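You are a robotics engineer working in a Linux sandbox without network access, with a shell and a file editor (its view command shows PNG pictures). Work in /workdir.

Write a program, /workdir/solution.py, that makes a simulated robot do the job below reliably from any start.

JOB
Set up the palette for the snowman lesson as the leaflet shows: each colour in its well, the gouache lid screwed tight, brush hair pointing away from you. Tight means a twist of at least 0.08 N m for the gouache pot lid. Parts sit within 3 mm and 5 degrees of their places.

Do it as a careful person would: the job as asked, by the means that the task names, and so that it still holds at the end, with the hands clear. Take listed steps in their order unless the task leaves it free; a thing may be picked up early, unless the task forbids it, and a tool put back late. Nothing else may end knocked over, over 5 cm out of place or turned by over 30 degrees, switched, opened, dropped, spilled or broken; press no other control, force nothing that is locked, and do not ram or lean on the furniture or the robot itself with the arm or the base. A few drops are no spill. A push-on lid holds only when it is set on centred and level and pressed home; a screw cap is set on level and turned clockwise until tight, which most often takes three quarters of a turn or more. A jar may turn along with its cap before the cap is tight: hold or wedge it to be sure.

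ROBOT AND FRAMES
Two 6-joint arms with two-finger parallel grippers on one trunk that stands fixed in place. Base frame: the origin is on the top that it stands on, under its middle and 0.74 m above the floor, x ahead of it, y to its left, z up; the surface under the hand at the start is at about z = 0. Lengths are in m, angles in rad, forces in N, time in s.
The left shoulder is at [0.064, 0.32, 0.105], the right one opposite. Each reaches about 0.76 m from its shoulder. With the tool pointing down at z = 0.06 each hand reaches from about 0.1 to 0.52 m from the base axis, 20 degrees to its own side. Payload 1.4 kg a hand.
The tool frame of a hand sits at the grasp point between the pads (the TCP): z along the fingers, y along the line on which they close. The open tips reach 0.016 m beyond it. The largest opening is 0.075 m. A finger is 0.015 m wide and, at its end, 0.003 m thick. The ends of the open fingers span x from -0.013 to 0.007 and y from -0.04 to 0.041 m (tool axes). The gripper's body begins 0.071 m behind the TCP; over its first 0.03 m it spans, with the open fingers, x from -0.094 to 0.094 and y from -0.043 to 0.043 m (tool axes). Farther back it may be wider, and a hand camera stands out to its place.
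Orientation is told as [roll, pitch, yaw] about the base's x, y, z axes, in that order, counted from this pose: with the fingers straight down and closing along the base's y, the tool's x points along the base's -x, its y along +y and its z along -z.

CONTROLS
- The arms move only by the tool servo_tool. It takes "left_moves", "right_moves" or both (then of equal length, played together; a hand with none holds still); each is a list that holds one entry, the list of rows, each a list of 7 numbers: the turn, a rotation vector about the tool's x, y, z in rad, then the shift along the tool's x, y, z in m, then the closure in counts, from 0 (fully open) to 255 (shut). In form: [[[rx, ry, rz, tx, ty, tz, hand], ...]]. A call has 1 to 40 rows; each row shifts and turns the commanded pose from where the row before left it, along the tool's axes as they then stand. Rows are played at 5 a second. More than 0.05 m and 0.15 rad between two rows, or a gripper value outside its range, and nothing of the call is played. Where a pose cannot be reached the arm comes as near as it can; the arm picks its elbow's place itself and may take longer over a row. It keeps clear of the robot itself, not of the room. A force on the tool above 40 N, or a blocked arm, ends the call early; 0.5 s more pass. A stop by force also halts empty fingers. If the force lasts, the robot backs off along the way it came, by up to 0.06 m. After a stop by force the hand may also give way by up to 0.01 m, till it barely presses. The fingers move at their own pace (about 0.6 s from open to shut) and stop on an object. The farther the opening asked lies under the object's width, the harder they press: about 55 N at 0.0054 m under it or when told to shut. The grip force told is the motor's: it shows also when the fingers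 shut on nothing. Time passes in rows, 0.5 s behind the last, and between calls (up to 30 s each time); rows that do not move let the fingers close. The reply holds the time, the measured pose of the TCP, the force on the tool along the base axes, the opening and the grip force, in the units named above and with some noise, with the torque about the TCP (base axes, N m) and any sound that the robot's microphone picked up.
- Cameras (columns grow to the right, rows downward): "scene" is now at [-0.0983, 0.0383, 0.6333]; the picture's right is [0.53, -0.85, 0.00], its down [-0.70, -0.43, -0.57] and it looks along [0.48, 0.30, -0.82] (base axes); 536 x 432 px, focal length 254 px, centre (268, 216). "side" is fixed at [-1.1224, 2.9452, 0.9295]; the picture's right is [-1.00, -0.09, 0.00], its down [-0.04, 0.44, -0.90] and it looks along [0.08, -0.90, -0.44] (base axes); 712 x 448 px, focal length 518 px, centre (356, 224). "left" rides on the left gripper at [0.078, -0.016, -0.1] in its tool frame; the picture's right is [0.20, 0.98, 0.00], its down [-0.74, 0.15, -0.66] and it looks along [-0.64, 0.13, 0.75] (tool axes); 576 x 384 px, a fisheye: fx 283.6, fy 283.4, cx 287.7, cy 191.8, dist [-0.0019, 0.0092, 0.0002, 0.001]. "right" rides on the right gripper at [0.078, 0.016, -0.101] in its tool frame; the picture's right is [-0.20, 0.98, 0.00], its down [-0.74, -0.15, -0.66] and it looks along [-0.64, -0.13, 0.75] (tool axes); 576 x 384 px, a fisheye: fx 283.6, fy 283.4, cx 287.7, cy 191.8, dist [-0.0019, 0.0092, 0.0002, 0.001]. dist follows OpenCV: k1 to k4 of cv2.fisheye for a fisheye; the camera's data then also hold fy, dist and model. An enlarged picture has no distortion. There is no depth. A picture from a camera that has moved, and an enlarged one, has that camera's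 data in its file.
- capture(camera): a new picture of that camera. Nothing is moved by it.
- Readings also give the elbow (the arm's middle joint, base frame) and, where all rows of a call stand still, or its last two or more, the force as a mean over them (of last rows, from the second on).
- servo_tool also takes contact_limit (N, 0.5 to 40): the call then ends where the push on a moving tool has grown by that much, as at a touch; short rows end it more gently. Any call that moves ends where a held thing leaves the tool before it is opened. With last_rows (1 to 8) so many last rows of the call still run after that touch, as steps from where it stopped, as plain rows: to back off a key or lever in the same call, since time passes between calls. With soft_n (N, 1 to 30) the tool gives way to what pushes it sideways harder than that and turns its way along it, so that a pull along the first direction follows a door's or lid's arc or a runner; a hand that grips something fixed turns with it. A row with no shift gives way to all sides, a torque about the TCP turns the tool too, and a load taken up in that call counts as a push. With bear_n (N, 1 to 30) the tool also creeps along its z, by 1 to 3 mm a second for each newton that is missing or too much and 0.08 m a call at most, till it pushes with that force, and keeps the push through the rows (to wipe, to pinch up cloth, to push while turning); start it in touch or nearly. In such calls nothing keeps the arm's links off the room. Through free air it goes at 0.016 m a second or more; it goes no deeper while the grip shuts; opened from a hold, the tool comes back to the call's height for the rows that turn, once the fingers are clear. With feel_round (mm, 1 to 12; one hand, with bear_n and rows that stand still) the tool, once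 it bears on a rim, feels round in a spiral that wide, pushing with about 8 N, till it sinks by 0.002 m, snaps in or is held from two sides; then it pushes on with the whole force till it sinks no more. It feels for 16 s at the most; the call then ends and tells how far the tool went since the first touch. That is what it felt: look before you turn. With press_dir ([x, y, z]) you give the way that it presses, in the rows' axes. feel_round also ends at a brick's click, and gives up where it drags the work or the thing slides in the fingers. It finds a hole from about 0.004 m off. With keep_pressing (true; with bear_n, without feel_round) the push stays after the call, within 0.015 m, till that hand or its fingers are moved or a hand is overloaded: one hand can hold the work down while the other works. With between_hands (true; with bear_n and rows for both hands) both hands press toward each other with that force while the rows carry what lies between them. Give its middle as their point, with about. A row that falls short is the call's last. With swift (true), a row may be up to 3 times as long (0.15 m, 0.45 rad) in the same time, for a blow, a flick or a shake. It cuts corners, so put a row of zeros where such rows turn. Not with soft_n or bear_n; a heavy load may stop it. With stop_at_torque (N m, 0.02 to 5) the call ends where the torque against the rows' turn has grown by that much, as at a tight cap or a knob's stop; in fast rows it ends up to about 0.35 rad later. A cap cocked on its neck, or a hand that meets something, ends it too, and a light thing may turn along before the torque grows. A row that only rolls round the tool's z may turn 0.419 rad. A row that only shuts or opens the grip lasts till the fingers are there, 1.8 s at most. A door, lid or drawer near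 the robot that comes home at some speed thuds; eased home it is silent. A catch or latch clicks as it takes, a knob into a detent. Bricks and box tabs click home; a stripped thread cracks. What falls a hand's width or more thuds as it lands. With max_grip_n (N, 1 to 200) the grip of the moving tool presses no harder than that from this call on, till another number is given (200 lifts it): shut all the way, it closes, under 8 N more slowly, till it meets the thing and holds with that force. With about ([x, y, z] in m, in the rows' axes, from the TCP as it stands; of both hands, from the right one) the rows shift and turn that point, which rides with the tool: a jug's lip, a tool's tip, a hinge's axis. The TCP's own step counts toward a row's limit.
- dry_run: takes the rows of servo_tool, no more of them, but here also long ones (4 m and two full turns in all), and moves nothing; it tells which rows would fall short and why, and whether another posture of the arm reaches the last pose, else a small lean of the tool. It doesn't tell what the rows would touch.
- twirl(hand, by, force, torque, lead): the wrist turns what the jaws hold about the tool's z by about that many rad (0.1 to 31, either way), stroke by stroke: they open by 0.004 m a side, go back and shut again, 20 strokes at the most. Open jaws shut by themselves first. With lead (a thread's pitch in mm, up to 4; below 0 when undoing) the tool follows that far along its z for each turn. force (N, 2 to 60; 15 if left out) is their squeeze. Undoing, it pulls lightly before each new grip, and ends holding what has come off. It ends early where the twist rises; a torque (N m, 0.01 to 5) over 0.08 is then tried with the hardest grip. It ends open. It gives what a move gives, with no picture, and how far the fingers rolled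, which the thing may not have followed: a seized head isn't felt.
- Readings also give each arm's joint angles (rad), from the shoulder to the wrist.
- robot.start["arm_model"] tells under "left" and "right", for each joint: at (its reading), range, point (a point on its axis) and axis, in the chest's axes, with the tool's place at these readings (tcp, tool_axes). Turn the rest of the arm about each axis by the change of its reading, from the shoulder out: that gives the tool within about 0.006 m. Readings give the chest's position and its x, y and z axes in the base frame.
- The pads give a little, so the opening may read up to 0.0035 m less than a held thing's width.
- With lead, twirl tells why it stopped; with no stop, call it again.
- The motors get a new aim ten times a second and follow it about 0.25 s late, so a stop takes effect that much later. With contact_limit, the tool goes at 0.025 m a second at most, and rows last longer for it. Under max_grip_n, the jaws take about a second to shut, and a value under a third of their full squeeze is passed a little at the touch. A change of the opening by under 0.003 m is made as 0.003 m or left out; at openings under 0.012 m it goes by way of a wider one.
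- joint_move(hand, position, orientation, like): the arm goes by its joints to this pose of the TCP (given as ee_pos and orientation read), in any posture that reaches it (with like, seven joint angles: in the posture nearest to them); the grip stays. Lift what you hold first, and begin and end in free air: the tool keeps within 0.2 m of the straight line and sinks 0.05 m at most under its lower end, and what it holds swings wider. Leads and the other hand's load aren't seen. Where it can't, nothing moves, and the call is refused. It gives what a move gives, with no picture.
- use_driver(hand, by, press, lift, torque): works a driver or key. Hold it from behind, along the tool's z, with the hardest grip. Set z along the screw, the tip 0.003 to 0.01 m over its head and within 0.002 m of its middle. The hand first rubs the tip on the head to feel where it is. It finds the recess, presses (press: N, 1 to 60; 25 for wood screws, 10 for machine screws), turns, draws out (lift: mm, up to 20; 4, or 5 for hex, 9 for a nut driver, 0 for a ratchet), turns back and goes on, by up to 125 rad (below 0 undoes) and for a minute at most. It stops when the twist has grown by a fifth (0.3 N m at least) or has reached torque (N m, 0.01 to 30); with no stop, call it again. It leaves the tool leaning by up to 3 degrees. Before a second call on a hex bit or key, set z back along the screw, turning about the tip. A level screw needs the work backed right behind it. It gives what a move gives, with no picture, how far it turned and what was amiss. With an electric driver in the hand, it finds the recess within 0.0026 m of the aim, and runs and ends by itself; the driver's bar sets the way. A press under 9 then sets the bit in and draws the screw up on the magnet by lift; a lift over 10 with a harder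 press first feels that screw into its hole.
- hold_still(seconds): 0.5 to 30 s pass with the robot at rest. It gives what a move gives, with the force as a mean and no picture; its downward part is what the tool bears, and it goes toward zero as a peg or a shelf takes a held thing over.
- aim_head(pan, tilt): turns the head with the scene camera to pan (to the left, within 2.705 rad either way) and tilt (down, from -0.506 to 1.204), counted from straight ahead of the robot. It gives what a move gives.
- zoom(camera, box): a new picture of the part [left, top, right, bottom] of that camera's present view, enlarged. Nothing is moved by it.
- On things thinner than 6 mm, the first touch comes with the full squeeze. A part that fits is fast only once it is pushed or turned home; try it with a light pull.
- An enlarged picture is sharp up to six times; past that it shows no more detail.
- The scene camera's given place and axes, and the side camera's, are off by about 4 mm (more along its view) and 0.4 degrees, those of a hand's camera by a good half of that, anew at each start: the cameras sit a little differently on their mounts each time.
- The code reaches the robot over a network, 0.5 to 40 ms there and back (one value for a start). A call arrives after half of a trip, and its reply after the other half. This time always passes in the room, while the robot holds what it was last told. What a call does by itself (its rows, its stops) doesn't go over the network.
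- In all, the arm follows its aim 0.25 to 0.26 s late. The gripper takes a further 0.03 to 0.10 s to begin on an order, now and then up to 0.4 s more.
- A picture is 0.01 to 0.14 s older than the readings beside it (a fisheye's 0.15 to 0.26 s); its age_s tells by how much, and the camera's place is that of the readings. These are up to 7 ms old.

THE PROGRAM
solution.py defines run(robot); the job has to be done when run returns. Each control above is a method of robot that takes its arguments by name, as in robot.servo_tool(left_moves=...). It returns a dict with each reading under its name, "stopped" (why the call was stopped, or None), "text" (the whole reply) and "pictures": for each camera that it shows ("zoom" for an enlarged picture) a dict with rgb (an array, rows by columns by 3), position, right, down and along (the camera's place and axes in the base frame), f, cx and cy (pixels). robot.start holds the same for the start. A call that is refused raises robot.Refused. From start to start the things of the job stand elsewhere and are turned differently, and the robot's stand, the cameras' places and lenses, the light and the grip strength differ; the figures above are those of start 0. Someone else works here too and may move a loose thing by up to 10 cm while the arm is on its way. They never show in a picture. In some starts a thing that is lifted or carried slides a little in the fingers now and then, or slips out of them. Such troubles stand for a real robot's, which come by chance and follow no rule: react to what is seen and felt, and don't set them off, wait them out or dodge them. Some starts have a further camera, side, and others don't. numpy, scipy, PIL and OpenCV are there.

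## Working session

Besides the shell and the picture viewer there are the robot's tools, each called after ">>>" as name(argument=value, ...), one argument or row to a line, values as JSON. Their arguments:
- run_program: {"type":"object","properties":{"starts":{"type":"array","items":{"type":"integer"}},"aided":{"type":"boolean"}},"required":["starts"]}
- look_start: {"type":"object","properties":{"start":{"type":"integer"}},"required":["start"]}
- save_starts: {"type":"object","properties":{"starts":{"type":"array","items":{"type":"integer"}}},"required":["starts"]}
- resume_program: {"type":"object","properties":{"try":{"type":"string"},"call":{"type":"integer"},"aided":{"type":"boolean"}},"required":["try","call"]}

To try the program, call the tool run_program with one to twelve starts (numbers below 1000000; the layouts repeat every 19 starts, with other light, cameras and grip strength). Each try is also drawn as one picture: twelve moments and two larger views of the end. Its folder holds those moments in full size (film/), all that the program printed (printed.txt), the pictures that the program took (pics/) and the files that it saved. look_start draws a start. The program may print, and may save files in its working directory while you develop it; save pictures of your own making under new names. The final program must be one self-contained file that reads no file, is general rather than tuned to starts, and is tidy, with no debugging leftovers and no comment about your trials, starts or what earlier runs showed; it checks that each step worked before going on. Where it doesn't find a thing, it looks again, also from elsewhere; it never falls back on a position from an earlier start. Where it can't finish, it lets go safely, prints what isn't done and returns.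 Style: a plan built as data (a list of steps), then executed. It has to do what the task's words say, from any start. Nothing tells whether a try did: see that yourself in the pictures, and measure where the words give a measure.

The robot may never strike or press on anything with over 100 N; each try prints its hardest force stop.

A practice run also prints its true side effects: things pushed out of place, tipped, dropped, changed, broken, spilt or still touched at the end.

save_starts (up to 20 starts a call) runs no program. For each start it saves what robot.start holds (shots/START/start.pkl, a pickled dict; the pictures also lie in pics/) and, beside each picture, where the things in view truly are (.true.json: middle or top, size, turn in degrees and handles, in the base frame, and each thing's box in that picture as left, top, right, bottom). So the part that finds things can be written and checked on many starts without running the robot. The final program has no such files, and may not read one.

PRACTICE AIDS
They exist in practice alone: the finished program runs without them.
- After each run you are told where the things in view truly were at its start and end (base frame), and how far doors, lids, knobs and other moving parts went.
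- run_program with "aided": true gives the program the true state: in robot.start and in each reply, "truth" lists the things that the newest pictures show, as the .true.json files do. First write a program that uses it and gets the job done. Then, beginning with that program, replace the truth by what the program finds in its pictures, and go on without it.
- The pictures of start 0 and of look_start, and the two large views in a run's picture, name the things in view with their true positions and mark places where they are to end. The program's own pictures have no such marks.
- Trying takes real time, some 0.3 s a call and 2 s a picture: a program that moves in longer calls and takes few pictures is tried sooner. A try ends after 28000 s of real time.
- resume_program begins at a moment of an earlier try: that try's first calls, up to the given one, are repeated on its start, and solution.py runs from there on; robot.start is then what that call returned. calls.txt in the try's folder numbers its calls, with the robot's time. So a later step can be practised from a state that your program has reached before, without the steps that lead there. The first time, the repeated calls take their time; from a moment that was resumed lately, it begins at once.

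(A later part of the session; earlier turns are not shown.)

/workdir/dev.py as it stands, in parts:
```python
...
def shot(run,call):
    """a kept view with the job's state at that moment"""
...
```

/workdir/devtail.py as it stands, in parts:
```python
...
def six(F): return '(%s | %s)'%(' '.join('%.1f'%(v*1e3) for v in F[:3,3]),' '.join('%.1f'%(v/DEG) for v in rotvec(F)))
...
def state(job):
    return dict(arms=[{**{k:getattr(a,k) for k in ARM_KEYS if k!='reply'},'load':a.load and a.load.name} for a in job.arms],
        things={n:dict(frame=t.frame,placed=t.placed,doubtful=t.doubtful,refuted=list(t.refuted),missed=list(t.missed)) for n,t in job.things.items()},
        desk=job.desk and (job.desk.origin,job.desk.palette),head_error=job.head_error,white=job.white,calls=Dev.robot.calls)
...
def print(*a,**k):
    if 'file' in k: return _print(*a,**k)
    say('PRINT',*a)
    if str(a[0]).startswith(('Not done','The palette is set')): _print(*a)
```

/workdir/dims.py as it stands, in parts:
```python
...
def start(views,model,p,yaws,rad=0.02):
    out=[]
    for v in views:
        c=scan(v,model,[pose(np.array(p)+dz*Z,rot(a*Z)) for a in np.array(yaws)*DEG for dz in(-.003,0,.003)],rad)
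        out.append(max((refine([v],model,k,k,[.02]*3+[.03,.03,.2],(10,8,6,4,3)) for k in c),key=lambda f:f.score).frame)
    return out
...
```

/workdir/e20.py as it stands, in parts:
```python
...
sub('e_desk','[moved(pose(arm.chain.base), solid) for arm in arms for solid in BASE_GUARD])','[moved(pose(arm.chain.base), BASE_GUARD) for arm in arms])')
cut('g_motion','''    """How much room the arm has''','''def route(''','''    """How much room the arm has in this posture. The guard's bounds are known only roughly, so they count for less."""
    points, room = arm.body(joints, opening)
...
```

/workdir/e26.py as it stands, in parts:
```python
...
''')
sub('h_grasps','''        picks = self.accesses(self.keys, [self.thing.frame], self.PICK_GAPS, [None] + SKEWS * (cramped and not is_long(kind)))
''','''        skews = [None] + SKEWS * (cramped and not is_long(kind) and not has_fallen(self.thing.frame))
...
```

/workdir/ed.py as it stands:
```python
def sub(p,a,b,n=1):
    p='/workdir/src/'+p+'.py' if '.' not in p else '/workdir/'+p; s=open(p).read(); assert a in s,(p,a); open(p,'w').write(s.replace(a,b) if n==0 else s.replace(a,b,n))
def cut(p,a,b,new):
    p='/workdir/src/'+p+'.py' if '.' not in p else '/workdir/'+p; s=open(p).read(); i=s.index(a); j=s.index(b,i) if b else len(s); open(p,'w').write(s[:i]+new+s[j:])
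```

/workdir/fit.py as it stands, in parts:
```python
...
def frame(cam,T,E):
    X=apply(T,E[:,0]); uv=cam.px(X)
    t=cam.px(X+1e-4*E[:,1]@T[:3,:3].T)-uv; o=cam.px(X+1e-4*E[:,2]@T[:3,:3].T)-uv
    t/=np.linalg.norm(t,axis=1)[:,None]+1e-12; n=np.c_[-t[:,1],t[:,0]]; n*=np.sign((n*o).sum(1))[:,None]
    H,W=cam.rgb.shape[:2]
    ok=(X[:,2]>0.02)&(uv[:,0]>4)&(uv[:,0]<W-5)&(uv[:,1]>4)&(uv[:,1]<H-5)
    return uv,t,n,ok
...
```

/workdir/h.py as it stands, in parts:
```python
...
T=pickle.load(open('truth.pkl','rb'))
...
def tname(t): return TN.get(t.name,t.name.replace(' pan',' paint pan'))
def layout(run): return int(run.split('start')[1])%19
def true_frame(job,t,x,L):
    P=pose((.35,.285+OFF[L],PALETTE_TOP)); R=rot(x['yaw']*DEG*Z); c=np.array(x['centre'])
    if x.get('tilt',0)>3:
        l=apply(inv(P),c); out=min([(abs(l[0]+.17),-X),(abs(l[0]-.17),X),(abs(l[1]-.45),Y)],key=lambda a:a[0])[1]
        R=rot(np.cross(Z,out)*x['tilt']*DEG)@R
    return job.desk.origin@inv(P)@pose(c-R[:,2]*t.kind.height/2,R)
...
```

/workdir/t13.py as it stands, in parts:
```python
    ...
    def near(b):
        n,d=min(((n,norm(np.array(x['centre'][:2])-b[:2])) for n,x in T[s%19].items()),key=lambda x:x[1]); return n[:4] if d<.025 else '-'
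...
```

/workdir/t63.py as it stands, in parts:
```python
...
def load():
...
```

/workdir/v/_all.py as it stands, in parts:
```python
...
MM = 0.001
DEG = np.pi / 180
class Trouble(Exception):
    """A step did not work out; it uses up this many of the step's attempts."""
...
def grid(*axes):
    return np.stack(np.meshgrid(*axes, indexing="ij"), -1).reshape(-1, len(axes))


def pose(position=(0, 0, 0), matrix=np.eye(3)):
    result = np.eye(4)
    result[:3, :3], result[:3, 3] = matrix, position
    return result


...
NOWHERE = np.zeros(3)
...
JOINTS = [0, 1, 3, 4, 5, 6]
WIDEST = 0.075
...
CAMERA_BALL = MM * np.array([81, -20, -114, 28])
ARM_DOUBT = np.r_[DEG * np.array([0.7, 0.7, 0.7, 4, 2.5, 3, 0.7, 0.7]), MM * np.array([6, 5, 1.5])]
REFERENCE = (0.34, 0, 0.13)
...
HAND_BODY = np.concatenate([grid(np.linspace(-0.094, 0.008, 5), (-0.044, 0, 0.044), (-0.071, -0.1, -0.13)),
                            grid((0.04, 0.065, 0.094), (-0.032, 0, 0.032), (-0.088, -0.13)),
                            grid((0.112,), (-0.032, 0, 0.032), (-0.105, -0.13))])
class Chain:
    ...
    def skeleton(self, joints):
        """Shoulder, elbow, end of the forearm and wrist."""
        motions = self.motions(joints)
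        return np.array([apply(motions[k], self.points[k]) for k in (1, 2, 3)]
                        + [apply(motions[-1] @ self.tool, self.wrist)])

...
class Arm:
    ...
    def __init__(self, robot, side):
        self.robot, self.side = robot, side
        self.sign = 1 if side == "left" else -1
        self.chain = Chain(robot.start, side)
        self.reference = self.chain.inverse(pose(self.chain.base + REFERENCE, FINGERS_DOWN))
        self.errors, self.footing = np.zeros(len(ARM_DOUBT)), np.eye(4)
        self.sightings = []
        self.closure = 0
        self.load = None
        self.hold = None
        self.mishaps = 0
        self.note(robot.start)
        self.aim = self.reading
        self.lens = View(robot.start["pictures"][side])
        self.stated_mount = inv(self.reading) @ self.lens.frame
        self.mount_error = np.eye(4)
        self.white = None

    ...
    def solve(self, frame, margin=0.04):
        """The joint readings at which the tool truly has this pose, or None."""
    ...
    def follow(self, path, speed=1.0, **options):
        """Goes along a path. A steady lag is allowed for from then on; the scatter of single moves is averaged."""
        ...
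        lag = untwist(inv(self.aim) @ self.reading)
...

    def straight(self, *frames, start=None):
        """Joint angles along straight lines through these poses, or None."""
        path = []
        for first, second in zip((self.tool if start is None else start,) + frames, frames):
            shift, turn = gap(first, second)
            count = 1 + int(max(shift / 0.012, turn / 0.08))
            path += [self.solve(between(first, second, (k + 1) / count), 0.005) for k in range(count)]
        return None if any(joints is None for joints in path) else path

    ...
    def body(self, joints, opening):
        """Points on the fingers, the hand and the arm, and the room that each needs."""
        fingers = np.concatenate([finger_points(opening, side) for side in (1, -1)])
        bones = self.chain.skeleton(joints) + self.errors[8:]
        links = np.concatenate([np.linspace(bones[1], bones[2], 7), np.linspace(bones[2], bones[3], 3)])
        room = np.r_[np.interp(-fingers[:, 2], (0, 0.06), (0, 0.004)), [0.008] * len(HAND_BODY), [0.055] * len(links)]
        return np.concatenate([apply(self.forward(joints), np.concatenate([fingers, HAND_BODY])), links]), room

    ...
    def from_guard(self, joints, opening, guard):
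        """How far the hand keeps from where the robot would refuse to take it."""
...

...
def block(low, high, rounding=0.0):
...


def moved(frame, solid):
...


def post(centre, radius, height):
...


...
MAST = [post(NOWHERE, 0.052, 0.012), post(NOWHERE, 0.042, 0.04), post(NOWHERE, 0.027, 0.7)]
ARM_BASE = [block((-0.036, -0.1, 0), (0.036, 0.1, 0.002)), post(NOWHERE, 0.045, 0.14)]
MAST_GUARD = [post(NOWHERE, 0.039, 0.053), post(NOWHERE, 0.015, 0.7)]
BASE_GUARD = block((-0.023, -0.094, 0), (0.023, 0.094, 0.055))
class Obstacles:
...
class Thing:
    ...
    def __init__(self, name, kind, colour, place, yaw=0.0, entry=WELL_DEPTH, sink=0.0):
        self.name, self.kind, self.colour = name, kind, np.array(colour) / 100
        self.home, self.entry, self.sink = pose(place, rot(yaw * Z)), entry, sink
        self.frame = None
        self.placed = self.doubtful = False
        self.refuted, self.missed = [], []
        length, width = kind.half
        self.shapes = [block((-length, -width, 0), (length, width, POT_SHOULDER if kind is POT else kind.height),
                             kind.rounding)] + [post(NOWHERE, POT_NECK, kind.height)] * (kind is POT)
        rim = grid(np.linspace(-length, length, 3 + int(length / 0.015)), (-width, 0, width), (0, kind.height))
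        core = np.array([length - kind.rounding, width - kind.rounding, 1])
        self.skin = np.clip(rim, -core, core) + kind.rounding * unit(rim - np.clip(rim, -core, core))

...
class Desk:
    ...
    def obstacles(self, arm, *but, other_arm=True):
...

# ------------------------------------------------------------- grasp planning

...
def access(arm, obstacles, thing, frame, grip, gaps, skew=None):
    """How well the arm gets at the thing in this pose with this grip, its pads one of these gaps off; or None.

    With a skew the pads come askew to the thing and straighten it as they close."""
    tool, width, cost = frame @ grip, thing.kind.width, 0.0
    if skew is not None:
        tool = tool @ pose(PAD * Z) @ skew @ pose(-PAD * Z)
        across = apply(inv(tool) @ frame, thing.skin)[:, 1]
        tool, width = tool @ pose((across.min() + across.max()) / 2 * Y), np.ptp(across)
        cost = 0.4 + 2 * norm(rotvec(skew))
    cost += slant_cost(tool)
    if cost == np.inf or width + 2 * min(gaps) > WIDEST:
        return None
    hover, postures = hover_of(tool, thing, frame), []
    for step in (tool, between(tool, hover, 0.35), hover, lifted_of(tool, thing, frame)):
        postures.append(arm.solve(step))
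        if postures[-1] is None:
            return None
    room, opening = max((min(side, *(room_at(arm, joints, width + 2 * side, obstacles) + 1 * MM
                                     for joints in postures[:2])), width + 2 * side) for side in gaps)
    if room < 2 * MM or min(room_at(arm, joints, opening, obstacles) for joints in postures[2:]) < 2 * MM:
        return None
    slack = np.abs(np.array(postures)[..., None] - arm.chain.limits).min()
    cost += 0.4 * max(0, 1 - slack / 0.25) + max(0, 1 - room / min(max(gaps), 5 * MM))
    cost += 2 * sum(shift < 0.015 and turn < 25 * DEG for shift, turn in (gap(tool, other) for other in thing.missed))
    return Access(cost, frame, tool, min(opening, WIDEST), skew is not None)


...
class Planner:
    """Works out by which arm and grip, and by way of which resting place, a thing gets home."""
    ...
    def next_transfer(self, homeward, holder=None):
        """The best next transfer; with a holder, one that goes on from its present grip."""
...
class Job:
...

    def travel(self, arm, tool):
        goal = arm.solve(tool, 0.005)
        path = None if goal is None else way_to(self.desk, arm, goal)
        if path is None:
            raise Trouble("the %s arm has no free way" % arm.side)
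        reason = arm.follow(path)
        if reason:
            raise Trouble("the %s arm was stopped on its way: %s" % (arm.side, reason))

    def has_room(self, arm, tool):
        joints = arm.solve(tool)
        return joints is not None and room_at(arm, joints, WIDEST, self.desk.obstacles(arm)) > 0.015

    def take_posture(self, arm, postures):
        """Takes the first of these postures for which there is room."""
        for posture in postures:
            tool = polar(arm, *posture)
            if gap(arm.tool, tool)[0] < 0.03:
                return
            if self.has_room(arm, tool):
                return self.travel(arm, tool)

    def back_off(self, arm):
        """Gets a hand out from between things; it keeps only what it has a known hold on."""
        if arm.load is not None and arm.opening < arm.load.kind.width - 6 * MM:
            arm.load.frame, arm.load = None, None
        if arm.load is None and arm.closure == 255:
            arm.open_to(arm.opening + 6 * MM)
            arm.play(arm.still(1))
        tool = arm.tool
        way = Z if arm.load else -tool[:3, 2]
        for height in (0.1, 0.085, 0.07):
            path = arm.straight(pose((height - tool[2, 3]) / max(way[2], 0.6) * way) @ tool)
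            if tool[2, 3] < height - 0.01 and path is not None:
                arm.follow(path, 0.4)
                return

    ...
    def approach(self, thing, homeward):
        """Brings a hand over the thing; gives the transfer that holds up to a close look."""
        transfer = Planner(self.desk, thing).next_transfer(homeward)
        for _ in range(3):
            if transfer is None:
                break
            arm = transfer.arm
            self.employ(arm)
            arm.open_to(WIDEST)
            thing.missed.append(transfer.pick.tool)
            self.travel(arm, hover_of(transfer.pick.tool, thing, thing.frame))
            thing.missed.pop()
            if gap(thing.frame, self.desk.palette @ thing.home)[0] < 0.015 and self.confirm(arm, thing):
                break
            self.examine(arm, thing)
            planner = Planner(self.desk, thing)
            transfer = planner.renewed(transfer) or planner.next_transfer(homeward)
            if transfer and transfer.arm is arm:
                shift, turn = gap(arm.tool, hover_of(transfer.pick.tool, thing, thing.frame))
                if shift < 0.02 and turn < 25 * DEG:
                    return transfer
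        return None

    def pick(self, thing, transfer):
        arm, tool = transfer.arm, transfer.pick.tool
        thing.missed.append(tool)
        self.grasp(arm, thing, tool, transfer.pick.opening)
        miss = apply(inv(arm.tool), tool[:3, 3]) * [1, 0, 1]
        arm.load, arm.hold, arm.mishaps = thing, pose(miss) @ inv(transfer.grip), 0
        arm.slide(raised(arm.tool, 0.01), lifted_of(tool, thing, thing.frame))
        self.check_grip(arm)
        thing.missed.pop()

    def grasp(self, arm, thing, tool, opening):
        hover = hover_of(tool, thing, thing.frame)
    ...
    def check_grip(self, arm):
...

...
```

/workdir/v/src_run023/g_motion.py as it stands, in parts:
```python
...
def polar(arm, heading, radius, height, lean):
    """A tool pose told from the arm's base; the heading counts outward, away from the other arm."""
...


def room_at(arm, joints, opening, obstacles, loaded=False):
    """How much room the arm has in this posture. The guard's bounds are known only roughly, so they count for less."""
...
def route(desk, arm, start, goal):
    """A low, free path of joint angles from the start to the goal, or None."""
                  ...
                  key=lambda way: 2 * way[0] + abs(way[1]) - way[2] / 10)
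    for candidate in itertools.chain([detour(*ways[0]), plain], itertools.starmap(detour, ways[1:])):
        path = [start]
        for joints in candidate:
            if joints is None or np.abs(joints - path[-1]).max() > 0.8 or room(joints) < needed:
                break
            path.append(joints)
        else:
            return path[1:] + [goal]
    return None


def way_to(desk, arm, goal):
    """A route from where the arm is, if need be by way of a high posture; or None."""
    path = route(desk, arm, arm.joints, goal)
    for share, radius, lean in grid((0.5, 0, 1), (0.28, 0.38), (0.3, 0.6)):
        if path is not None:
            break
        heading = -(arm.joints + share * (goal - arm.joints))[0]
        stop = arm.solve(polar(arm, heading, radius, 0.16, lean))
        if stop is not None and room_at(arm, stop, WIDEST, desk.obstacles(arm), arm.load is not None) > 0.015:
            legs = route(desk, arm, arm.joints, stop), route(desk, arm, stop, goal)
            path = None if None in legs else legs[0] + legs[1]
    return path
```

View /workdir/shots/13/pics/000_scene.png

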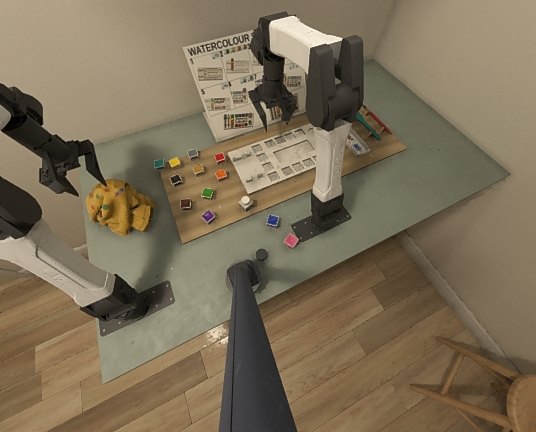

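```bash
cd /workdir && grep -l "guard.pkl" t*.py; cat > t84.py <<'E'
from h import *
rows=[];near=[]
for run in sorted(glob.glob('runs/0[12][0-9]_*')):
    try: log=pickle.load(open(run+'/log.pkl','rb')); st=pickle.load(open(run+'/start.pkl','rb'))
    except Exception: continue
    class R: start=st
    job=Job(R)
    for e in log:
        if len(e)!=4: break
        c,n,k,r=e
        if n!='servo_tool': continue
        arm=job.arms['right_moves' in k]; q=np.array(r[arm.side+'_joint angles'])[JOINTS]; txt=r['text']
        ref="would meet the robot's body" in txt
        b=arm.chain.skeleton(q); L=np.linspace(b[1],b[2],30); d=norm(L[:,:2],axis=1)
        near.append((d.min(),d.argmin(),run[5:],c,ref,q))
        g=arm.from_guard(q,r[arm.side+'_width'],Obstacles(MAST_GUARD+[moved(pose(a.chain.base),BASE_GUARD) for a in job.arms]))
        if g<.02 or ref: rows.append((g,run[5:],c,arm.side,ref,q,r[arm.side+'_width'],re.findall(r'short by ([\d.]+) m',txt)))
near.sort(key=lambda x:x[0])
for x in near[:8]: print('%.0f'%(x[0]*1e3),*x[1:])
rows.sort(key=lambda x:x[0]); seen=set()
for g,run,c,side,ref,q,w,s in rows:
    key=(run,ref,tuple((q/.12).round()))
    if key in seen or not ref and g>.004: continue
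    seen.add(key); print('%5.1f'%(g*1e3),run,c,side[0],'REF' if ref else '   ',q.round(2),'%.0f'%(w*1e3),s[:1])
pickle.dump(rows,open('v/guard2.pkl','wb'))
E
export OMP_NUM_THREADS=1; python t84.py | head -70
```

```text
t64.py
t65.py
72 29 018_start1 506 False [ 1.532  0.164  2.128  1.318  2.295 -0.569]
83 15 023_start62 374 False [1.494 0.592 1.449 1.025 1.415 1.759]
83 15 023_start62 373 False [1.494 0.59  1.447 1.028 1.417 1.752]
85 18 023_start67 319 False [ 1.485  0.452  1.456  1.262  1.623 -0.028]
86 24 023_start59 461 False [ 1.484  0.302  1.85   0.983  1.536 -0.565]
86 24 023_start59 462 False [ 1.484  0.309  1.862  0.963  1.536 -0.564]
86 24 023_start59 463 False [ 1.484  0.309  1.862  0.963  1.536 -0.564]
86 25 023_start59 458 False [ 1.482  0.225  1.752  1.136  1.539 -0.562]
 -1.7 023_start69 500 l     [ 1.54 -0.37  2.26  1.06  1.22 -1.16] 75 []
 -1.6 018_start13 305 r     [ 1.28  0.03  2.29  1.25  1.29 -0.4 ] 54 []
 -1.3 023_start70 892 l     [1.47 0.72 1.24 0.9  1.21 0.19] 37 []
 -0.8 023_start62 221 r     [ 1.51 -0.07  2.07  0.95  1.66 -0.  ] 75 []
 -0.4 023_start63 132 l     [-1.23 -0.16  2.4   1.08  1.57 -0.48] 35 []
 -0.1 020_start14 411 l     [ 1.45 -0.51  2.38  1.2   1.59  0.98] 75 []
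  0.6 018_start1 80 l     [-1.6   0.18  2.23  1.22  1.74 -0.19] 40 []
  1.1 018_start1 81 l     [-1.6   0.18  2.23  1.23  1.74 -0.19] 34 []
  1.7 013_start3 112 l REF [ 0.97 -0.47  2.35  1.36  1.83 -0.49] 75 ['0.004']
  1.8 020_start3 402 l     [ 1.06 -0.33  2.49  1.17  1.78 -0.77] 60 []
  2.2 023_start63 90 l     [-1.46 -0.28  2.47  1.01  1.55  0.73] 42 []
  2.2 020_start11 72 r     [ 1.38  0.14  1.88  0.83  1.05 -0.87] 75 []
  2.5 020_start15 25 l REF [ 0.29 -0.46  2.35  1.4   1.89  1.52] 75 ['0.005']
  2.6 020_start7 251 l     [-0.77 -0.46  2.56  1.1   1.41  0.81] 48 []
  2.7 020_start7 245 l REF [-0.4  -0.56  2.38  1.35  1.3  -1.47] 75 ['0.003']
  2.7 020_start7 146 l     [-0.48 -0.59  2.42  1.28  1.53 -1.23] 75 []
  2.8 022_start8 1236 r REF [ 0.84 -0.68  2.57  0.61  0.98 -0.36] 28 ['0.009']
  3.0 023_start63 125 l     [-1.34 -0.36  2.35  1.21  1.76  0.96] 45 []
  3.1 020_start3 396 l REF [-0.1  -0.58  2.39  1.33  1.49  1.09] 75 ['0.014']
  3.7 020_start7 149 l     [-0.49 -0.58  2.52  1.19  1.55 -1.23] 50 []
  3.9 020_start7 150 l     [-0.49 -0.56  2.61  1.08  1.55 -1.23] 50 []
  4.0 023_start61 174 l     [-1.43 -0.28  2.46  1.08  1.3  -0.74] 35 []
  5.6 023_start63 124 l REF [-1.34 -0.36  2.33  1.22  1.76  0.96] 45 ['0.011']
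  5.7 020_start0 281 l REF [-1.66 -0.29  2.3   1.24  1.54  0.63] 48 ['0.012']
  6.1 023_start61 167 l REF [-1.01 -0.47  2.39  1.24  1.56 -0.71] 54 ['0.003']
  6.3 020_start7 243 l REF [-0.81 -0.45  2.39  1.26  1.42  0.72] 75 ['0.004']
  7.0 020_start14 414 l REF [ 1.48 -0.48  2.37  1.2   1.6   1.01] 49 ['0.004']
  7.1 020_start14 362 l REF [ 1.66 -0.19  2.26  1.25  1.68  0.75] 63 ['0.009']
  7.6 020_start7 250 l REF [-0.81 -0.47  2.45  1.22  1.41  0.75] 48 ['0.004']
 11.8 018_start13 373 l REF [1.33 0.39 1.83 0.55 1.11 1.95] 45 ['0.003']
 12.0 023_start70 352 l REF [1.27 0.45 1.88 0.4  0.92 1.75] 45 ['0.005']
 12.9 023_start70 406 l REF [1.26 0.45 1.86 0.42 0.92 1.74] 48 ['0.003']
 13.0 023_start70 283 l REF [1.26 0.45 1.86 0.42 0.92 1.74] 45 ['0.005']
 13.3 020_start14 436 l REF [ 1.83 -0.52  2.4   1.3   1.42 -1.78] 45 ['0.011']
 13.6 023_start70 451 l REF [1.26 0.46 1.86 0.43 0.91 1.74] 46 ['0.004']
 17.0 023_start63 46 l REF [-1.36 -0.58  2.56  1.02  1.63 -1.56] 50 ['0.004']
```

```bash
cd /workdir && cat t64.py t65.py; ls t66.py t67.py; cat t66.py | head -40
```

```text
from t63 import *
import t63
E=[];F=[]
for run in('021_start2','021_start5','021_start7'):
    class R: start=pickle.load(open('runs/%s/start.pkl'%run,'rb'))
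    arms={s:Arm(R,s) for s in('left','right')}
    for side,op,path,t in pickle.load(open('runs/%s/dry.pkl'%run,'rb')):
        m=re.search(r'\(row (\d+): ([^;]*); short by ([\d.]+) m and ([\d.]+)',t); a=arms[side]
        k=int(m[1])-8 if m else len(path)
        if k<1: continue
        j=(path[k]+path[k-1])/2 if m else path[-1]
        M=a.chain.motions(j); S=np.diag([1,a.sign,1,1.]); B=pose(-a.chain.base)
        mir=lambda T:S@B@T@S
        (E if m else F).append(dict(side=side,op=op,j=j,tool=mir(a.chain.forward(j)),links=[mir(m_@pose(a.chain.base)) for m_ in M],bones=(a.chain.skeleton(j)-a.chain.base)*[1,a.sign,1]))
pickle.dump((E,F),open('v/guard.pkl','wb'))
print(a.chain.rest,a.chain.limits,a.chain.axes)
groups={'tip':lambda op:np.concatenate([finger_points(op,s) for s in(1,-1)])[np.concatenate([finger_points(op,s) for s in(1,-1)])[:,2]>-.02],
 'fing':lambda op:np.concatenate([finger_points(op,s) for s in(1,-1)])[np.concatenate([finger_points(op,s) for s in(1,-1)])[:,2]<=-.02],
 'body':lambda op:HAND_BODY[:45],'cam':lambda op:HAND_BODY[45:]}
solids={'plate':block((-.036,-.1,0),(.036,.1,.058)),'post':post(NOWHERE,.045,.14),'mast':post((-.06,-.3,0),.03,.7),'foot':post((-.06,-.3,0),.045,.04),'other':block((-.036,-.7,0),(.036,-.5,.058))}
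O=Obstacles(list(solids.values())); stat=collections.defaultdict(list)
for e in E:
    best=[]
    for g,f in groups.items():
        P=apply(e['tool'],f(e['op'])); d=O.distances(P).min(1)
        best+=[(x,g,n) for x,n in zip(d,solids)]
        s,el=e['bones'][:2]; u=unit(el-s); o=P-s; best.append((norm(o-np.maximum(o@u,0)[:,None]*u,axis=1).min()-.035,g,'upper'))
    for g,P in(('fore',np.linspace(e['bones'][1],e['bones'][2],9)),('wrist',np.linspace(e['bones'][2],e['bones'][3],3))):
        best+=[(x-.035,g,n) for x,n in zip(O.distances(P).min(1),solids)]
    x,g,n=min(best); stat[g,n].append(x*1e3)
for k,v in sorted(stat.items(),key=lambda kv:-len(kv[1])): print(k,len(v),np.percentile(v,[2,10,25,50,75,90,98]).round(0))
from dev import *
import collections
E,F=pickle.load(open('v/guard.pkl','rb')); A=E+F; nE=len(E)
TOOL=np.array([e['tool'] for e in A]); OP=np.array([e['op'] for e in A]); L1=np.array([inv(e['links'][0]) for e in A]); BONES=np.array([e['bones'] for e in A])
def box(P,c,h):
    q=np.abs(P-c)-h; return norm(np.maximum(q,0),axis=-1)+np.minimum(q.max(-1),0)
def cyl(P,c,r,top):
    s=norm(P[...,:2]-c,axis=-1)-r; z=P[...,2]-top; return np.hypot(np.maximum(s,0),np.maximum(z,0))+np.minimum(np.maximum(s,z),0)
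def cap(P,a,b,r):
    u=b-a; t=np.clip(((P-a)*u).sum(-1)/(u*u).sum(-1),0,1); return norm(P-a-t[...,None]*u,axis=-1)-r
# hand = spheres (x,y beyond pad or absolute,z,r)
H0=dict(t1=(0,2,12,6),t2=(-10,4,-10,10),t3=(-35,8,-40,12),t4=(-5,10,-40,12),t5=(-75,10,-65,12),t6=(0,12,-62,12))
B0=dict(b1=(-80,30,-85,15),b2=(0,30,-85,15),b3=(-44,0,-125,35),c1=(80,-16,-105,15))
names=[];p0=[]
for d in(H0,B0):
    for k,v in d.items(): names+=[k+'.'+s for s in 'xyzr']; p0+=v
S0=dict(px=36,py=100,pz=58,postr=40,postz=90,sx=20,sy=15,sz=105,sr=38,ur=33,mr=25,fr=45,fz=40,forer=35)
names+=list(S0); p0=np.array(p0+list(S0.values()),float)
def dist(p):
    p=p*MM; n=len(H0); h=p[:4*n].reshape(n,4); b=p[4*n:4*(n+len(B0))].reshape(-1,4); s=dict(zip(S0,p[4*(n+len(B0)):]))
    pts=[];rad=[];tag=[]
    for sg in(1,-1):
        for k,q in zip(H0,h): pts.append(np.c_[np.full(len(A),q[0]),sg*(OP/2+q[1]),np.full(len(A),q[2])]); rad.append(q[3]); tag.append(k)
        for k,q in zip(B0,b):
            if sg==1 or k[0]=='b': pts.append(np.tile(q[:3]*[1,sg,1],(len(A),1))); rad.append(q[3]); tag.append(k)
    P=np.einsum('nij,knj->kni',TOOL[:,:3,:3],np.array(pts))+TOOL[:,:3,3]; rad=np.array(rad)[:,None]
    Q=np.einsum('nij,knj->kni',L1[:,:3,:3],P)+L1[:,:3,3]
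    m=np.array([-.06,-.3])
    D=dict(plate=box(P,np.zeros(3),np.array([s['px'],s['py'],s['pz']])),post=cyl(P,np.zeros(2),s['postr'],s['postz']),
      sh=cap(Q,np.array([s['sx'],s['sy'],s['sz']]),np.array([s['sx'],-s['sy'],s['sz']]),s['sr']),upper=cap(P,BONES[:,0],BONES[:,1],s['ur']),
      mast=cyl(P,m,s['mr'],1),foot=cyl(P,m,s['fr'],s['fz']))
    D=np.array([d-rad for d in D.values()]); fore=cyl(np.array([BONES[:,1]+t*(BONES[:,2]-BONES[:,1]) for t in np.linspace(0,1,8)]+[BONES[:,3]]),m,s['mr'],1).min(0)-s['forer']
    flat=np.r_[D.reshape(-1,len(A)),fore[None]]; tags=[(t,n) for n in('plate','post','sh','upper','mast','foot') for t in tag]+[('fore','mast')]
    return flat.min(0)*1e3,flat.argmin(0),tags
def res(p):
    d=dist(p)[0]; return np.r_[d[:nE],np.minimum(d[nE:],0),(p-p0)/8]
if __name__=='__main__':
    p=least_squares(res,p0,loss='soft_l1',f_scale=2,max_nfev=30,diff_step=None,x_scale=5).x
    print(' '.join('%s=%.0f'%x for x in zip(names,p))); d,k,tags=dist(p); pickle.dump(p,open('v/gp.pkl','wb'))
    print(np.percentile(d[:nE],[.5,2,10,50,90,98,99.5]).round(1),np.percentile(d[nE:],[1,5,25]).round(1))
    st=collections.defaultdict(list)
    for x,i in zip(d[:nE],k): st[tags[i]].append(x)
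    for t,v in sorted(st.items(),key=lambda kv:-len(kv[1]))[:16]: print(t,len(v),np.percentile(v,[2,25,50,75,98]).round(0))
t66.py
t67.py
from t65 import *
FP={op:np.concatenate([finger_points(op,s) for s in(1,-1)]) for op in(.045,.075)}
LOC=np.array([np.concatenate([FP[o],HAND_BODY]) for o in OP]); nf=len(FP[.045]); nb=45
P=np.einsum('nij,nkj->nki',TOOL[:,:3,:3],LOC)+TOOL[:,None,:3,3]
FORE=np.stack([BONES[:,1]+t*(BONES[:,2]-BONES[:,1]) for t in np.linspace(0,1,7)]+[BONES[:,2]+t*(BONES[:,3]-BONES[:,2]) for t in(.5,1)],1)
S0=dict(px=45,py=109,pz=66,postr=55,postz=100,ur=48,ut=0,mr=42,fr=56,fz=45,back=4,body=8,cam=-10,far=-10,fore=20)
U=cap(P,BONES[:,None,0],BONES[:,None,1],0); u=unit(BONES[:,1]-BONES[:,0]); TT=np.clip(((P-BONES[:,None,0])*u[:,None]).sum(-1),0,.2)
m=np.array([-.06,-.3]); z=-LOC[0,:nf,2]; far=(LOC[0,nf+nb:,0]>.1)
def dist(p):
    s=dict(zip(S0,p*MM)); room=np.r_[np.interp(z,(0,.06),(0,s['back'])),[s['body']]*nb,np.where(far,s['far'],s['cam'])]
    D=dict(plate=box(P,np.zeros(3),np.array([s['px'],s['py'],s['pz']])),post=cyl(P,np.zeros(2),s['postr'],s['postz']),upper=U-s['ur']-s['ut']*TT/.2,mast=cyl(P,m,s['mr'],1),foot=cyl(P,m,s['fr'],s['fz']))
    out=[];tags=[]
    for n,d in D.items():
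        d=d-room
        for g,sl in(('fing',slice(0,nf)),('body',slice(nf,nf+nb)),('cam',slice(nf+nb,None))): out.append(d[:,sl].min(1)); tags.append((g,n))
    out.append(cyl(FORE,m,s['mr'],1).min(1)-s['fore']); tags.append(('fore','mast')); out=np.array(out)*1e3
    return out.min(0),out.argmin(0),tags
p0=np.array(list(S0.values()),float)
def res(p):
    d=dist(p)[0]; return np.r_[d[:nE],np.minimum(d[nE:],0),(p-p0)/5]
if __name__=='__main__':
    p=least_squares(res,p0,loss='soft_l1',f_scale=3,max_nfev=12,x_scale=5).x
    print(' '.join('%s=%.0f'%x for x in zip(S0,p))); d,k,tags=dist(p)
    print(np.percentile(d[:nE],[.5,2,10,50,90,98,99.5]).round(1),np.percentile(d[nE:],[1,5,25]).round(1))
    st=collections.defaultdict(list)
    for x,i in zip(d[:nE],k): st[tags[i]].append(x)
    for t,v in sorted(st.items(),key=lambda kv:-len(kv[1]))[:16]: print(t,len(v),np.percentile(v,[2,10,50,90,98]).round(0))
    side=np.array([e['side'] for e in E])
    for sd in('left','right'):
        for o in FP: print(sd,o,np.percentile(d[:nE][(side==sd)&(OP[:nE]==o)],[10,50,90]).round(1))
```

```bash
cd /workdir && cat > e29.py <<'E'
from ed import *
sub('e_desk','''ARM_BASE = [block((-0.036, -0.1, 0), (0.036, 0.1, 0.002)), post(NOWHERE, 0.045, 0.14)]''',
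'''ARM_BASE = [block((-0.032, -0.106, 0), (0.032, 0.106, 0.06)), post(NOWHERE, 0.045, 0.14)]''')
sub('e_desk','''        self.refuted, self.missed = [], []
''','''        self.refuted, self.missed, self.approaches = [], [], 0
''')
sub('d_arm','''        room = np.r_[np.interp(-fingers[:, 2], (0, 0.06), (0, 0.004)), [0.008] * len(HAND_BODY), [0.055] * len(links)]''',
'''        room = np.r_[np.interp(-fingers[:, 2], (0, 0.06), (0, 0.004)), [0.008] * len(HAND_BODY), LINK_RADII]''')
sub('d_arm','''ARM_DOUBT =''','''LINK_RADII = MM * np.array([55, 55, 42, 42, 42, 42, 50, 55, 55, 55])
ARM_DOUBT =''')
sub('d_arm','''        self.sightings = []
''','''        self.sightings, self.trail = [], []
''')
cut('g_motion','def way_to(','# ------------------------------------------------------------- grasp' if 0 else '    return path\n','''def way_to(desk, arm, goal):
    """A route from where the arm is: if need be by way of a high posture, or back the way it came. Or None."""
    path = route(desk, arm, arm.joints, goal)
    for share, radius, lean in grid((0.5, 0, 1), (0.28, 0.38), (0.3, 0.6)):
        if path is not None:
            return path
        heading = -(arm.joints + share * (goal - arm.joints))[0]
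        stop = arm.solve(polar(arm, heading, radius, 0.16, lean))
        if stop is not None and room_at(arm, stop, WIDEST, desk.obstacles(arm), arm.load is not None) > 0.015:
            legs = route(desk, arm, arm.joints, stop), route(desk, arm, stop, goal)
            path = None if None in legs else legs[0] + legs[1]
    back = [arm.joints]
    for stop in reversed(arm.trail):
        leg = path is None and route(desk, arm, back[-1], stop)
        if not leg:
            break
        back += leg
        onward = route(desk, arm, stop, goal)
        path = onward and back[1:] + onward
''')
sub('h_grasps','''    With a skew the pads come askew to the thing and straighten it as they close."""''','''    With a skew the pads come askew to the thing and straighten it as they close. Each vain approach to the thing
    lowers the room that is asked for, and each vain grip makes those like it dearer."""''')
sub('h_grasps','''    if room < 2 * MM or min(room_at(arm, joints, opening, obstacles) for joints in postures[2:]) < 2 * MM:
        return None''','''    least = (2 - 1.3 * min(thing.approaches, 3)) * MM
    if room < least or min(room_at(arm, joints, opening, obstacles) for joints in postures[2:]) < least:
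        return None''')
sub('h_grasps','''max(0, 1 - room / min(max(gaps), 5 * MM))
    cost += 2 * sum(shift < 0.015 and turn < 25 * DEG for shift, turn in (gap(tool, other) for other in thing.missed))''',
'''max(0, 1 - room / min(max(gaps), 5 * MM)) + max(0, 1 - room / (2 * MM))
    cost += sum(2.5 / (1 + (shift / 0.015) ** 4 + (turn / (20 * DEG)) ** 2)
                for shift, turn in (gap(tool, other) for other in thing.missed))''')
cut('i_job','    def travel(self','    def back_off','''    def travel(self, arm, tool):
        goal = arm.solve(tool, 0.005)
        path = None if goal is None else way_to(self.desk, arm, goal)
        if path is None:
            raise Trouble("the %s arm has no free way" % arm.side)
        arm.travel(path)

    def has_room(self, arm, tool):
        joints = arm.solve(tool)
        return joints is not None and room_at(arm, joints, WIDEST, self.desk.obstacles(arm)) > 0.015

    def take_posture(self, arm, postures):
        """Takes the first of these postures to which there is a free way."""
        for posture in postures:
            tool = polar(arm, *posture)
            if gap(arm.tool, tool)[0] < 0.03:
                return
            path = self.has_room(arm, tool) and way_to(self.desk, arm, arm.solve(tool))
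            if path:
                return arm.travel(path)

''')
sub('d_arm','''    def straight(self''','''    def travel(self, path):
        self.trail = (self.trail + [self.joints] + path[3::4])[-16:]
        reason = self.follow(path)
        if reason:
            raise Trouble("the %s arm was stopped on its way: %s" % (self.side, reason))

    def straight(self''')
E
cat ed.py; python e29.py; sed -n 48,75p src/g_motion.py
```

```text
def sub(p,a,b,n=1):
    p='/workdir/src/'+p+'.py' if '.' not in p else '/workdir/'+p; s=open(p).read(); assert a in s,(p,a); open(p,'w').write(s.replace(a,b) if n==0 else s.replace(a,b,n))
def cut(p,a,b,new):
    p='/workdir/src/'+p+'.py' if '.' not in p else '/workdir/'+p; s=open(p).read(); i=s.index(a); j=s.index(b,i) if b else len(s); open(p,'w').write(s[:i]+new+s[j:])
            path.append(joints)
        else:
            return path[1:] + [goal]
    return None


def way_to(desk, arm, goal):
    """A route from where the arm is: if need be by way of a high posture, or back the way it came. Or None."""
    path = route(desk, arm, arm.joints, goal)
    for share, radius, lean in grid((0.5, 0, 1), (0.28, 0.38), (0.3, 0.6)):
        if path is not None:
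            return path
        heading = -(arm.joints + share * (goal - arm.joints))[0]
        stop = arm.solve(polar(arm, heading, radius, 0.16, lean))
        if stop is not None and room_at(arm, stop, WIDEST, desk.obstacles(arm), arm.load is not None) > 0.015:
            legs = route(desk, arm, arm.joints, stop), route(desk, arm, stop, goal)
            path = None if None in legs else legs[0] + legs[1]
    back = [arm.joints]
    for stop in reversed(arm.trail):
        leg = path is None and route(desk, arm, back[-1], stop)
        if not leg:
            break
        back += leg
        onward = route(desk, arm, stop, goal)
        path = onward and back[1:] + onward
    return path
```

```bash
cd /workdir && cat > e30.py <<'E'
from ed import *
sub('i_job','''        transfer = Planner(self.desk, thing).next_transfer(homeward)
        for _ in range(3):''','''        transfer = Planner(self.desk, thing).next_transfer(homeward)
        thing.approaches += 1
        for _ in range(3):''')
sub('i_job','''        self.check_grip(arm)
        thing.missed.pop()
''','''        self.check_grip(arm)
        thing.missed.pop()
        thing.approaches = 0
''')
E
python e30.py; sed -i 's/refuted=list(t.refuted),missed=list(t.missed))/refuted=list(t.refuted),missed=list(t.missed),approaches=t.approaches)/; s/ARM_KEYS=.mishaps /ARM_KEYS='"'"'trail mishaps /' devtail.py; grep -n "ARM_KEYS=" devtail.py
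cat > t85.py <<'E'
from h import *
run,call,name=sys.argv[1],int(sys.argv[2]),sys.argv[3]
v,job=shot(run,call); t=job.things[name]; t.missed=[]; desk=job.desk
if len(sys.argv)>4: t.frame=true_frame(job,t,T[layout(run)][tname(t)],layout(run))
print(six(t.frame),[(a.errors[8:]*1e3).round() for a in job.arms])
for k in range(6):
    t.approaches=k; t0=time.time(); r=Planner(desk,t).next_transfer(True)
    if r is None: print(k,None); continue
    q=r.arm.solve(r.pick.tool)
    print(k,r.arm.side,'cost %.1f pick %.1f'%(r.cost,r.pick.cost),'op %.0f'%(r.pick.opening*1e3),'skew %.0f'%(gap(r.pick.tool,r.pick.frame@r.grip)[1]/DEG),q.round(2),'room %.1f'%(room_at(r.arm,q,r.pick.opening,desk.obstacles(r.arm,t,other_arm=False))*1e3),r.home,'%.0fs'%(time.time()-t0))
    t.missed.append(r.pick.tool)
E
export OMP_NUM_THREADS=1; (python t85.py 023_start70 280 "rose pan" > v/o1.txt &) ; sleep 3; (python t85.py 023_start70 286 "rose pan" > v/o2.txt &); sleep 3; (python t85.py 023_start70 280 "rose pan" 1 > v/o3.txt &); sleep 3; nproc; for L in "0 1 2 3 4" "5 6 7 8 9" "10 11 12 13" "14 15 16 17 18"; do (python t14.py $L > "v/t14_${L// /_}.txt" &); sleep 3; done; sleep 200; cat v/o[123].txt
```

```text
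46:ARM_KEYS='trail mishaps errors footing sightings closure hold aim reading opening joints mount_error stated_mount white reply'.split()
1
(51.3 -170.1 0.5 | 0.9 1.0 26.7) [array([ 4.,  2., -0.]), array([10.,  5.,  0.])]
0 left cost 3.9 pick 2.8 op 63 skew 34 [ 1.53  0.48  1.65  0.45  1.34 -0.02] room 2.6 False 11s
1 left cost 3.8 pick 2.7 op 41 skew 0 [1.32 0.65 1.52 0.85 1.04 1.84] room 0.7 False 32s
2 right cost 4.4 pick 4.1 op 61 skew 27 [ 1.33  0.04  2.3   1.23  1.29 -0.56] room -0.6 True 31s
3 left cost 6.3 pick 5.1 op 41 skew 0 [1.28 0.67 1.59 0.74 0.86 1.81] room 1.0 False 43s
4 left cost 6.5 pick 5.5 op 63 skew 34 [ 1.53  0.48  1.65  0.45  1.34 -0.02] room 2.6 False 43s
5 right cost 7.1 pick 6.8 op 61 skew 27 [ 1.33  0.04  2.3   1.23  1.29 -0.56] room -0.6 True 32s
(50.0 -171.1 3.4 | 0.8 -0.6 26.8) [array([ 4.,  2., -0.]), array([10.,  5.,  0.])]
0 left cost 5.5 pick 4.1 op 56 skew 43 [ 1.47  0.41  1.86  0.16  1.11 -0.2 ] room 1.2 False 14s
1 left cost 4.5 pick 3.3 op 41 skew 0 [1.29 0.65 1.58 0.75 0.89 1.82] room 0.4 False 33s
2 left cost 5.7 pick 4.9 op 61 skew 27 [1.47 0.74 1.19 0.93 1.23 0.18] room -1.5 False 39s
3 right cost 5.2 pick 4.9 op 61 skew 27 [ 1.36  0.01  2.31  1.23  1.3  -0.53] room -1.8 True 33s
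4 right cost 6.6 pick 6.4 op 57 skew 24 [ 1.23 -0.22  2.44  1.17  1.14 -0.93] room -2.6 True 33s
5 left cost 6.9 pick 5.7 op 41 skew 0 [ 1.44  0.62  1.41  0.84  0.92 -1.13] room -1.9 False 42s
```

```bash
cd /workdir && grep -h -A12 "plan round brush" runs/023_start6[1239]/trace.txt | grep -E "load|CONFIRMED|picked" | cut -c1-150 | head -30; grep -h "CONFIRMED round" runs/02[03]_*/trace.txt | cut -c1-120
```

```text
[428 674s 1213] picked round brush w 10.3 29.8
[430 678s 1222] load 0.77/0.42 change (tool axes) [4.6 0.1 1.6] [-0.   5.5 -0.1] y 0.1 w 10.3 
[434 682s 1229] load 0.73/0.42 change (tool axes) [ 0.3  0.1 -0.3] [-0.1  0.2 -0.1] y 0.1 w 10.3 
[440 690s 1241] NOT CONFIRMED round brush 0.85 (2.4 -0.1 -0.0 | 0.0 0.0 0.2) 
[443 693s 1246] NOT CONFIRMED round brush 0.88 (3.1 -0.5 0.1 | -0.0 -0.0 0.5) 
[449 701s 1257] picked round brush w 10.3 28.3
[451 702s 1260] load 0.89/0.40 change (tool axes) [2.  0.1 3.2] [ 0.   5.9 -0.3] y -0.1 w 10.3 
[455 706s 1267] load 0.86/0.40 change (tool axes) [ 0.5  0.1 -0.2] [ 0.  0. -0.] y 0.0 w 10.3 
[505 885s 1463] picked round brush w 10.5 28.4
[507 889s 1470] load 0.79/0.39 change (tool axes) [-0.6  0.  -0.2] [ 0.   0.5 -0.1] y -0.0 w 10.5 
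[511 892s 1477] load 0.82/0.41 change (tool axes) [ 0.5  0.1 -0.1] [0.  0.2 0. ] y 0.0 w 10.5 
[517 900s 1487] CONFIRMED round brush 0.87 (1.2 0.3 0.1 | -0.0 -0.1 -0.2) 
[500 797s 1335] picked round brush w 10.6 20.4
[502 805s 1346] load 0.79/0.54 change (tool axes) [ 0.8 -0.1 -0.3] [ 0.   1.1 -0.1] y 0.0 w 10.6 TRUE rel home [  -0.9 -550.   -14. ] yaw 0.0 tilt 0
[515 828s 1374] picked round brush w 10.4 28.1
[517 833s 1382] load 0.79/0.38 change (tool axes) [ 0.5 -0.  -0.2] [-0.   0.5  0. ] y -0.0 w 10.4 TRUE rel home [  -0.9 -550.   -14. ] yaw 0.0 tilt 0
[521 835s 1389] load 0.83/0.39 change (tool axes) [ 1.5 -0.   3.3] [-0.1  5.7 -0.5] y -0.3 w 10.4 TRUE rel home [  -0.9 -550.   -14. ] yaw 0.0 tilt 0
[523 838s 1393] load 0.79/0.39 change (tool axes) [ 0.1  0.1 -0.1] [ 0.   0.2 -0.1] y -0.3 w 10.4 TRUE rel home [  -0.9 -550.   -14. ] yaw 0.0 tilt 0
[459 818s 1499] picked round brush w 10.4 28.0
[461 823s 1507] load 0.76/0.42 change (tool axes) [ 4.1 -0.1  4.1] [0.1 8.7 0.3] y 0.1 w 10.4 
[465 826s 1513] load 0.83/0.41 change (tool axes) [ 0.4 -0.1 -0.2] [0.  0.1 0.2] y 0.1 w 10.4 
[471 833s 1523] NOT CONFIRMED round brush 0.83 (4.2 -0.3 0.1 | 0.0 -0.1 0.4) 
[474 836s 1527] NOT CONFIRMED round brush 0.85 (4.2 -0.2 0.1 | 0.0 -0.1 0.4) 
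[480 844s 1536] picked round brush w 10.4 16.4
[482 845s 1539] load 0.84/0.40 change (tool axes) [ 0.1 -0.  -0.3] [0.  0.6 0.1] y 0.0 w 10.4 
[486 847s 1544] load 0.85/0.41 change (tool axes) [ 0.2  0.1 -0.1] [0.1 0.4 0.2] y 0.3 w 10.4 
[504 821s 1386] NOT CONFIRMED round brush 0.84 (3.1 0.0 -0.1 | 0.0 0.0 -0.7) 
[507 825s 1391] NOT CONFIRMED round brush 0.86 (3.9 -0.3 0.1 | 0.0 -0.0 -0.5) 
[525 843s 1420] CONFIRMED round brush 0.85 (-1.0 0.9 0.1 | -0.0 -0.1 -0.2) 
[465 742s 1248] NOT CONFIRMED round brush 0.87 (2.7 0.3 -0.0 | 0.0 -0.0 -0.2) TRUE rel home [-9.  0. 34.] yaw 0.0 tilt 0
[468 745s 1253] NOT CONFIRMED round brush 0.88 (3.5 0.2 0.1 | -0.0 -0.0 -0.2) TRUE rel home [-9.  0. 34.] yaw 0.0 tilt 0
[486 764s 1280] CONFIRMED round brush 0.90 (0.9 0.2 0.1 | -0.0 -0.0 -0.3) TRUE rel home [-9.  0. 34.] yaw 0.0 tilt 0
[583 1043s 1558] NOT CONFIRMED round brush 0.86 (4.6 1.0 0.1 | -0.0 -0.0 0.5) 
[587 1054s 1568] NOT CONFIRMED round brush 0.85 (5.4 0.8 0.1 | -0.0 -0.0 0.2) 
[605 1072s 1594] CONFIRMED round brush 0.87 (0.9 -1.0 0.1 | -0.0 -0.1 -0.1) 
[605 1139s 1817] CONFIRMED round brush 0.87 (1.4 -1.0 0.1 | 0.0 -0.0 -0.1) 
[523 928s 1443] NOT CONFIRMED round brush 0.85 (2.5 -1.0 0.0 | 0.0 -0.0 0.1) 
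[527 939s 1455] NOT CONFIRMED round brush 0.88 (2.8 -0.7 0.1 | -0.0 -0.0 -0.1) 
[545 958s 1486] CONFIRMED round brush 0.83 (1.9 -0.4 0.1 | 0.0 -0.1 -0.3) 
[564 1013s 1616] NOT CONFIRMED round brush 0.86 (2.5 -0.1 0.1 | -0.0 -0.1 0.2) 
[567 1016s 1621] NOT CONFIRMED round brush 0.91 (3.1 -0.3 0.1 | 0.0 -0.0 0.2) 
[585 1036s 1652] CONFIRMED round brush 0.86 (-0.2 -0.3 0.1 | -0.0 -0.1 0.3) 
[497 815s 1357] CONFIRMED round brush 0.92 (1.4 -0.9 -0.0 | -0.0 -0.0 -0.2) 
[766 1653s 2727] CONFIRMED round brush 0.89 (1.7 -0.3 0.1 | -0.0 -0.0 -0.4) 
[558 999s 1574] NOT CONFIRMED round brush 0.84 (4.7 0.1 0.1 | 0.0 -0.1 0.6) 
[562 1010s 1587] NOT CONFIRMED round brush 0.88 (5.3 0.2 0.1 | 0.0 -0.0 0.6) 
[580 1029s 1617] CONFIRMED round brush 0.86 (0.7 0.1 0.1 | -0.0 -0.1 0.1) 
[440 690s 1241] NOT CONFIRMED round brush 0.85 (2.4 -0.1 -0.0 | 0.0 0.0 0.2) 
[443 693s 1246] NOT CONFIRMED round brush 0.88 (3.1 -0.5 0.1 | -0.0 -0.0 0.5) 
[461 713s 1278] CONFIRMED round brush 0.84 (1.1 0.9 0.1 | 0.0 -0.1 -0.4) 
[517 900s 1487] CONFIRMED round brush 0.87 (1.2 0.3 0.1 | -0.0 -0.1 -0.2) 
[529 845s 1403] CONFIRMED round brush 0.84 (1.6 0.3 0.1 | 0.0 -0.1 -0.4) TRUE rel home [  -0.9 -550.   -14. ] yaw 0.0 ti
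[473 784s 1346] CONFIRMED round brush 0.84 (1.6 0.6 0.1 | 0.0 -0.1 -0.3) 
[530 919s 1464] CONFIRMED round brush 0.87 (0.8 -0.3 0.1 | -0.0 -0.1 0.1) 
[471 833s 1523] NOT CONFIRMED round brush 0.83 (4.2 -0.3 0.1 | 0.0 -0.1 0.4) 
[474 836s 1527] NOT CONFIRMED round brush 0.85 (4.2 -0.2 0.1 | 0.0 -0.1 0.4) 
[492 854s 1553] CONFIRMED round brush 0.86 (1.3 0.3 0.1 | -0.0 -0.1 0.0) 
[782 1907s 3073] CONFIRMED round brush 0.88 (0.2 -0.7 0.1 | -0.0 -0.0 -0.2) TRUE rel home [   0.1 -550.   -14. ] yaw 0.0
```

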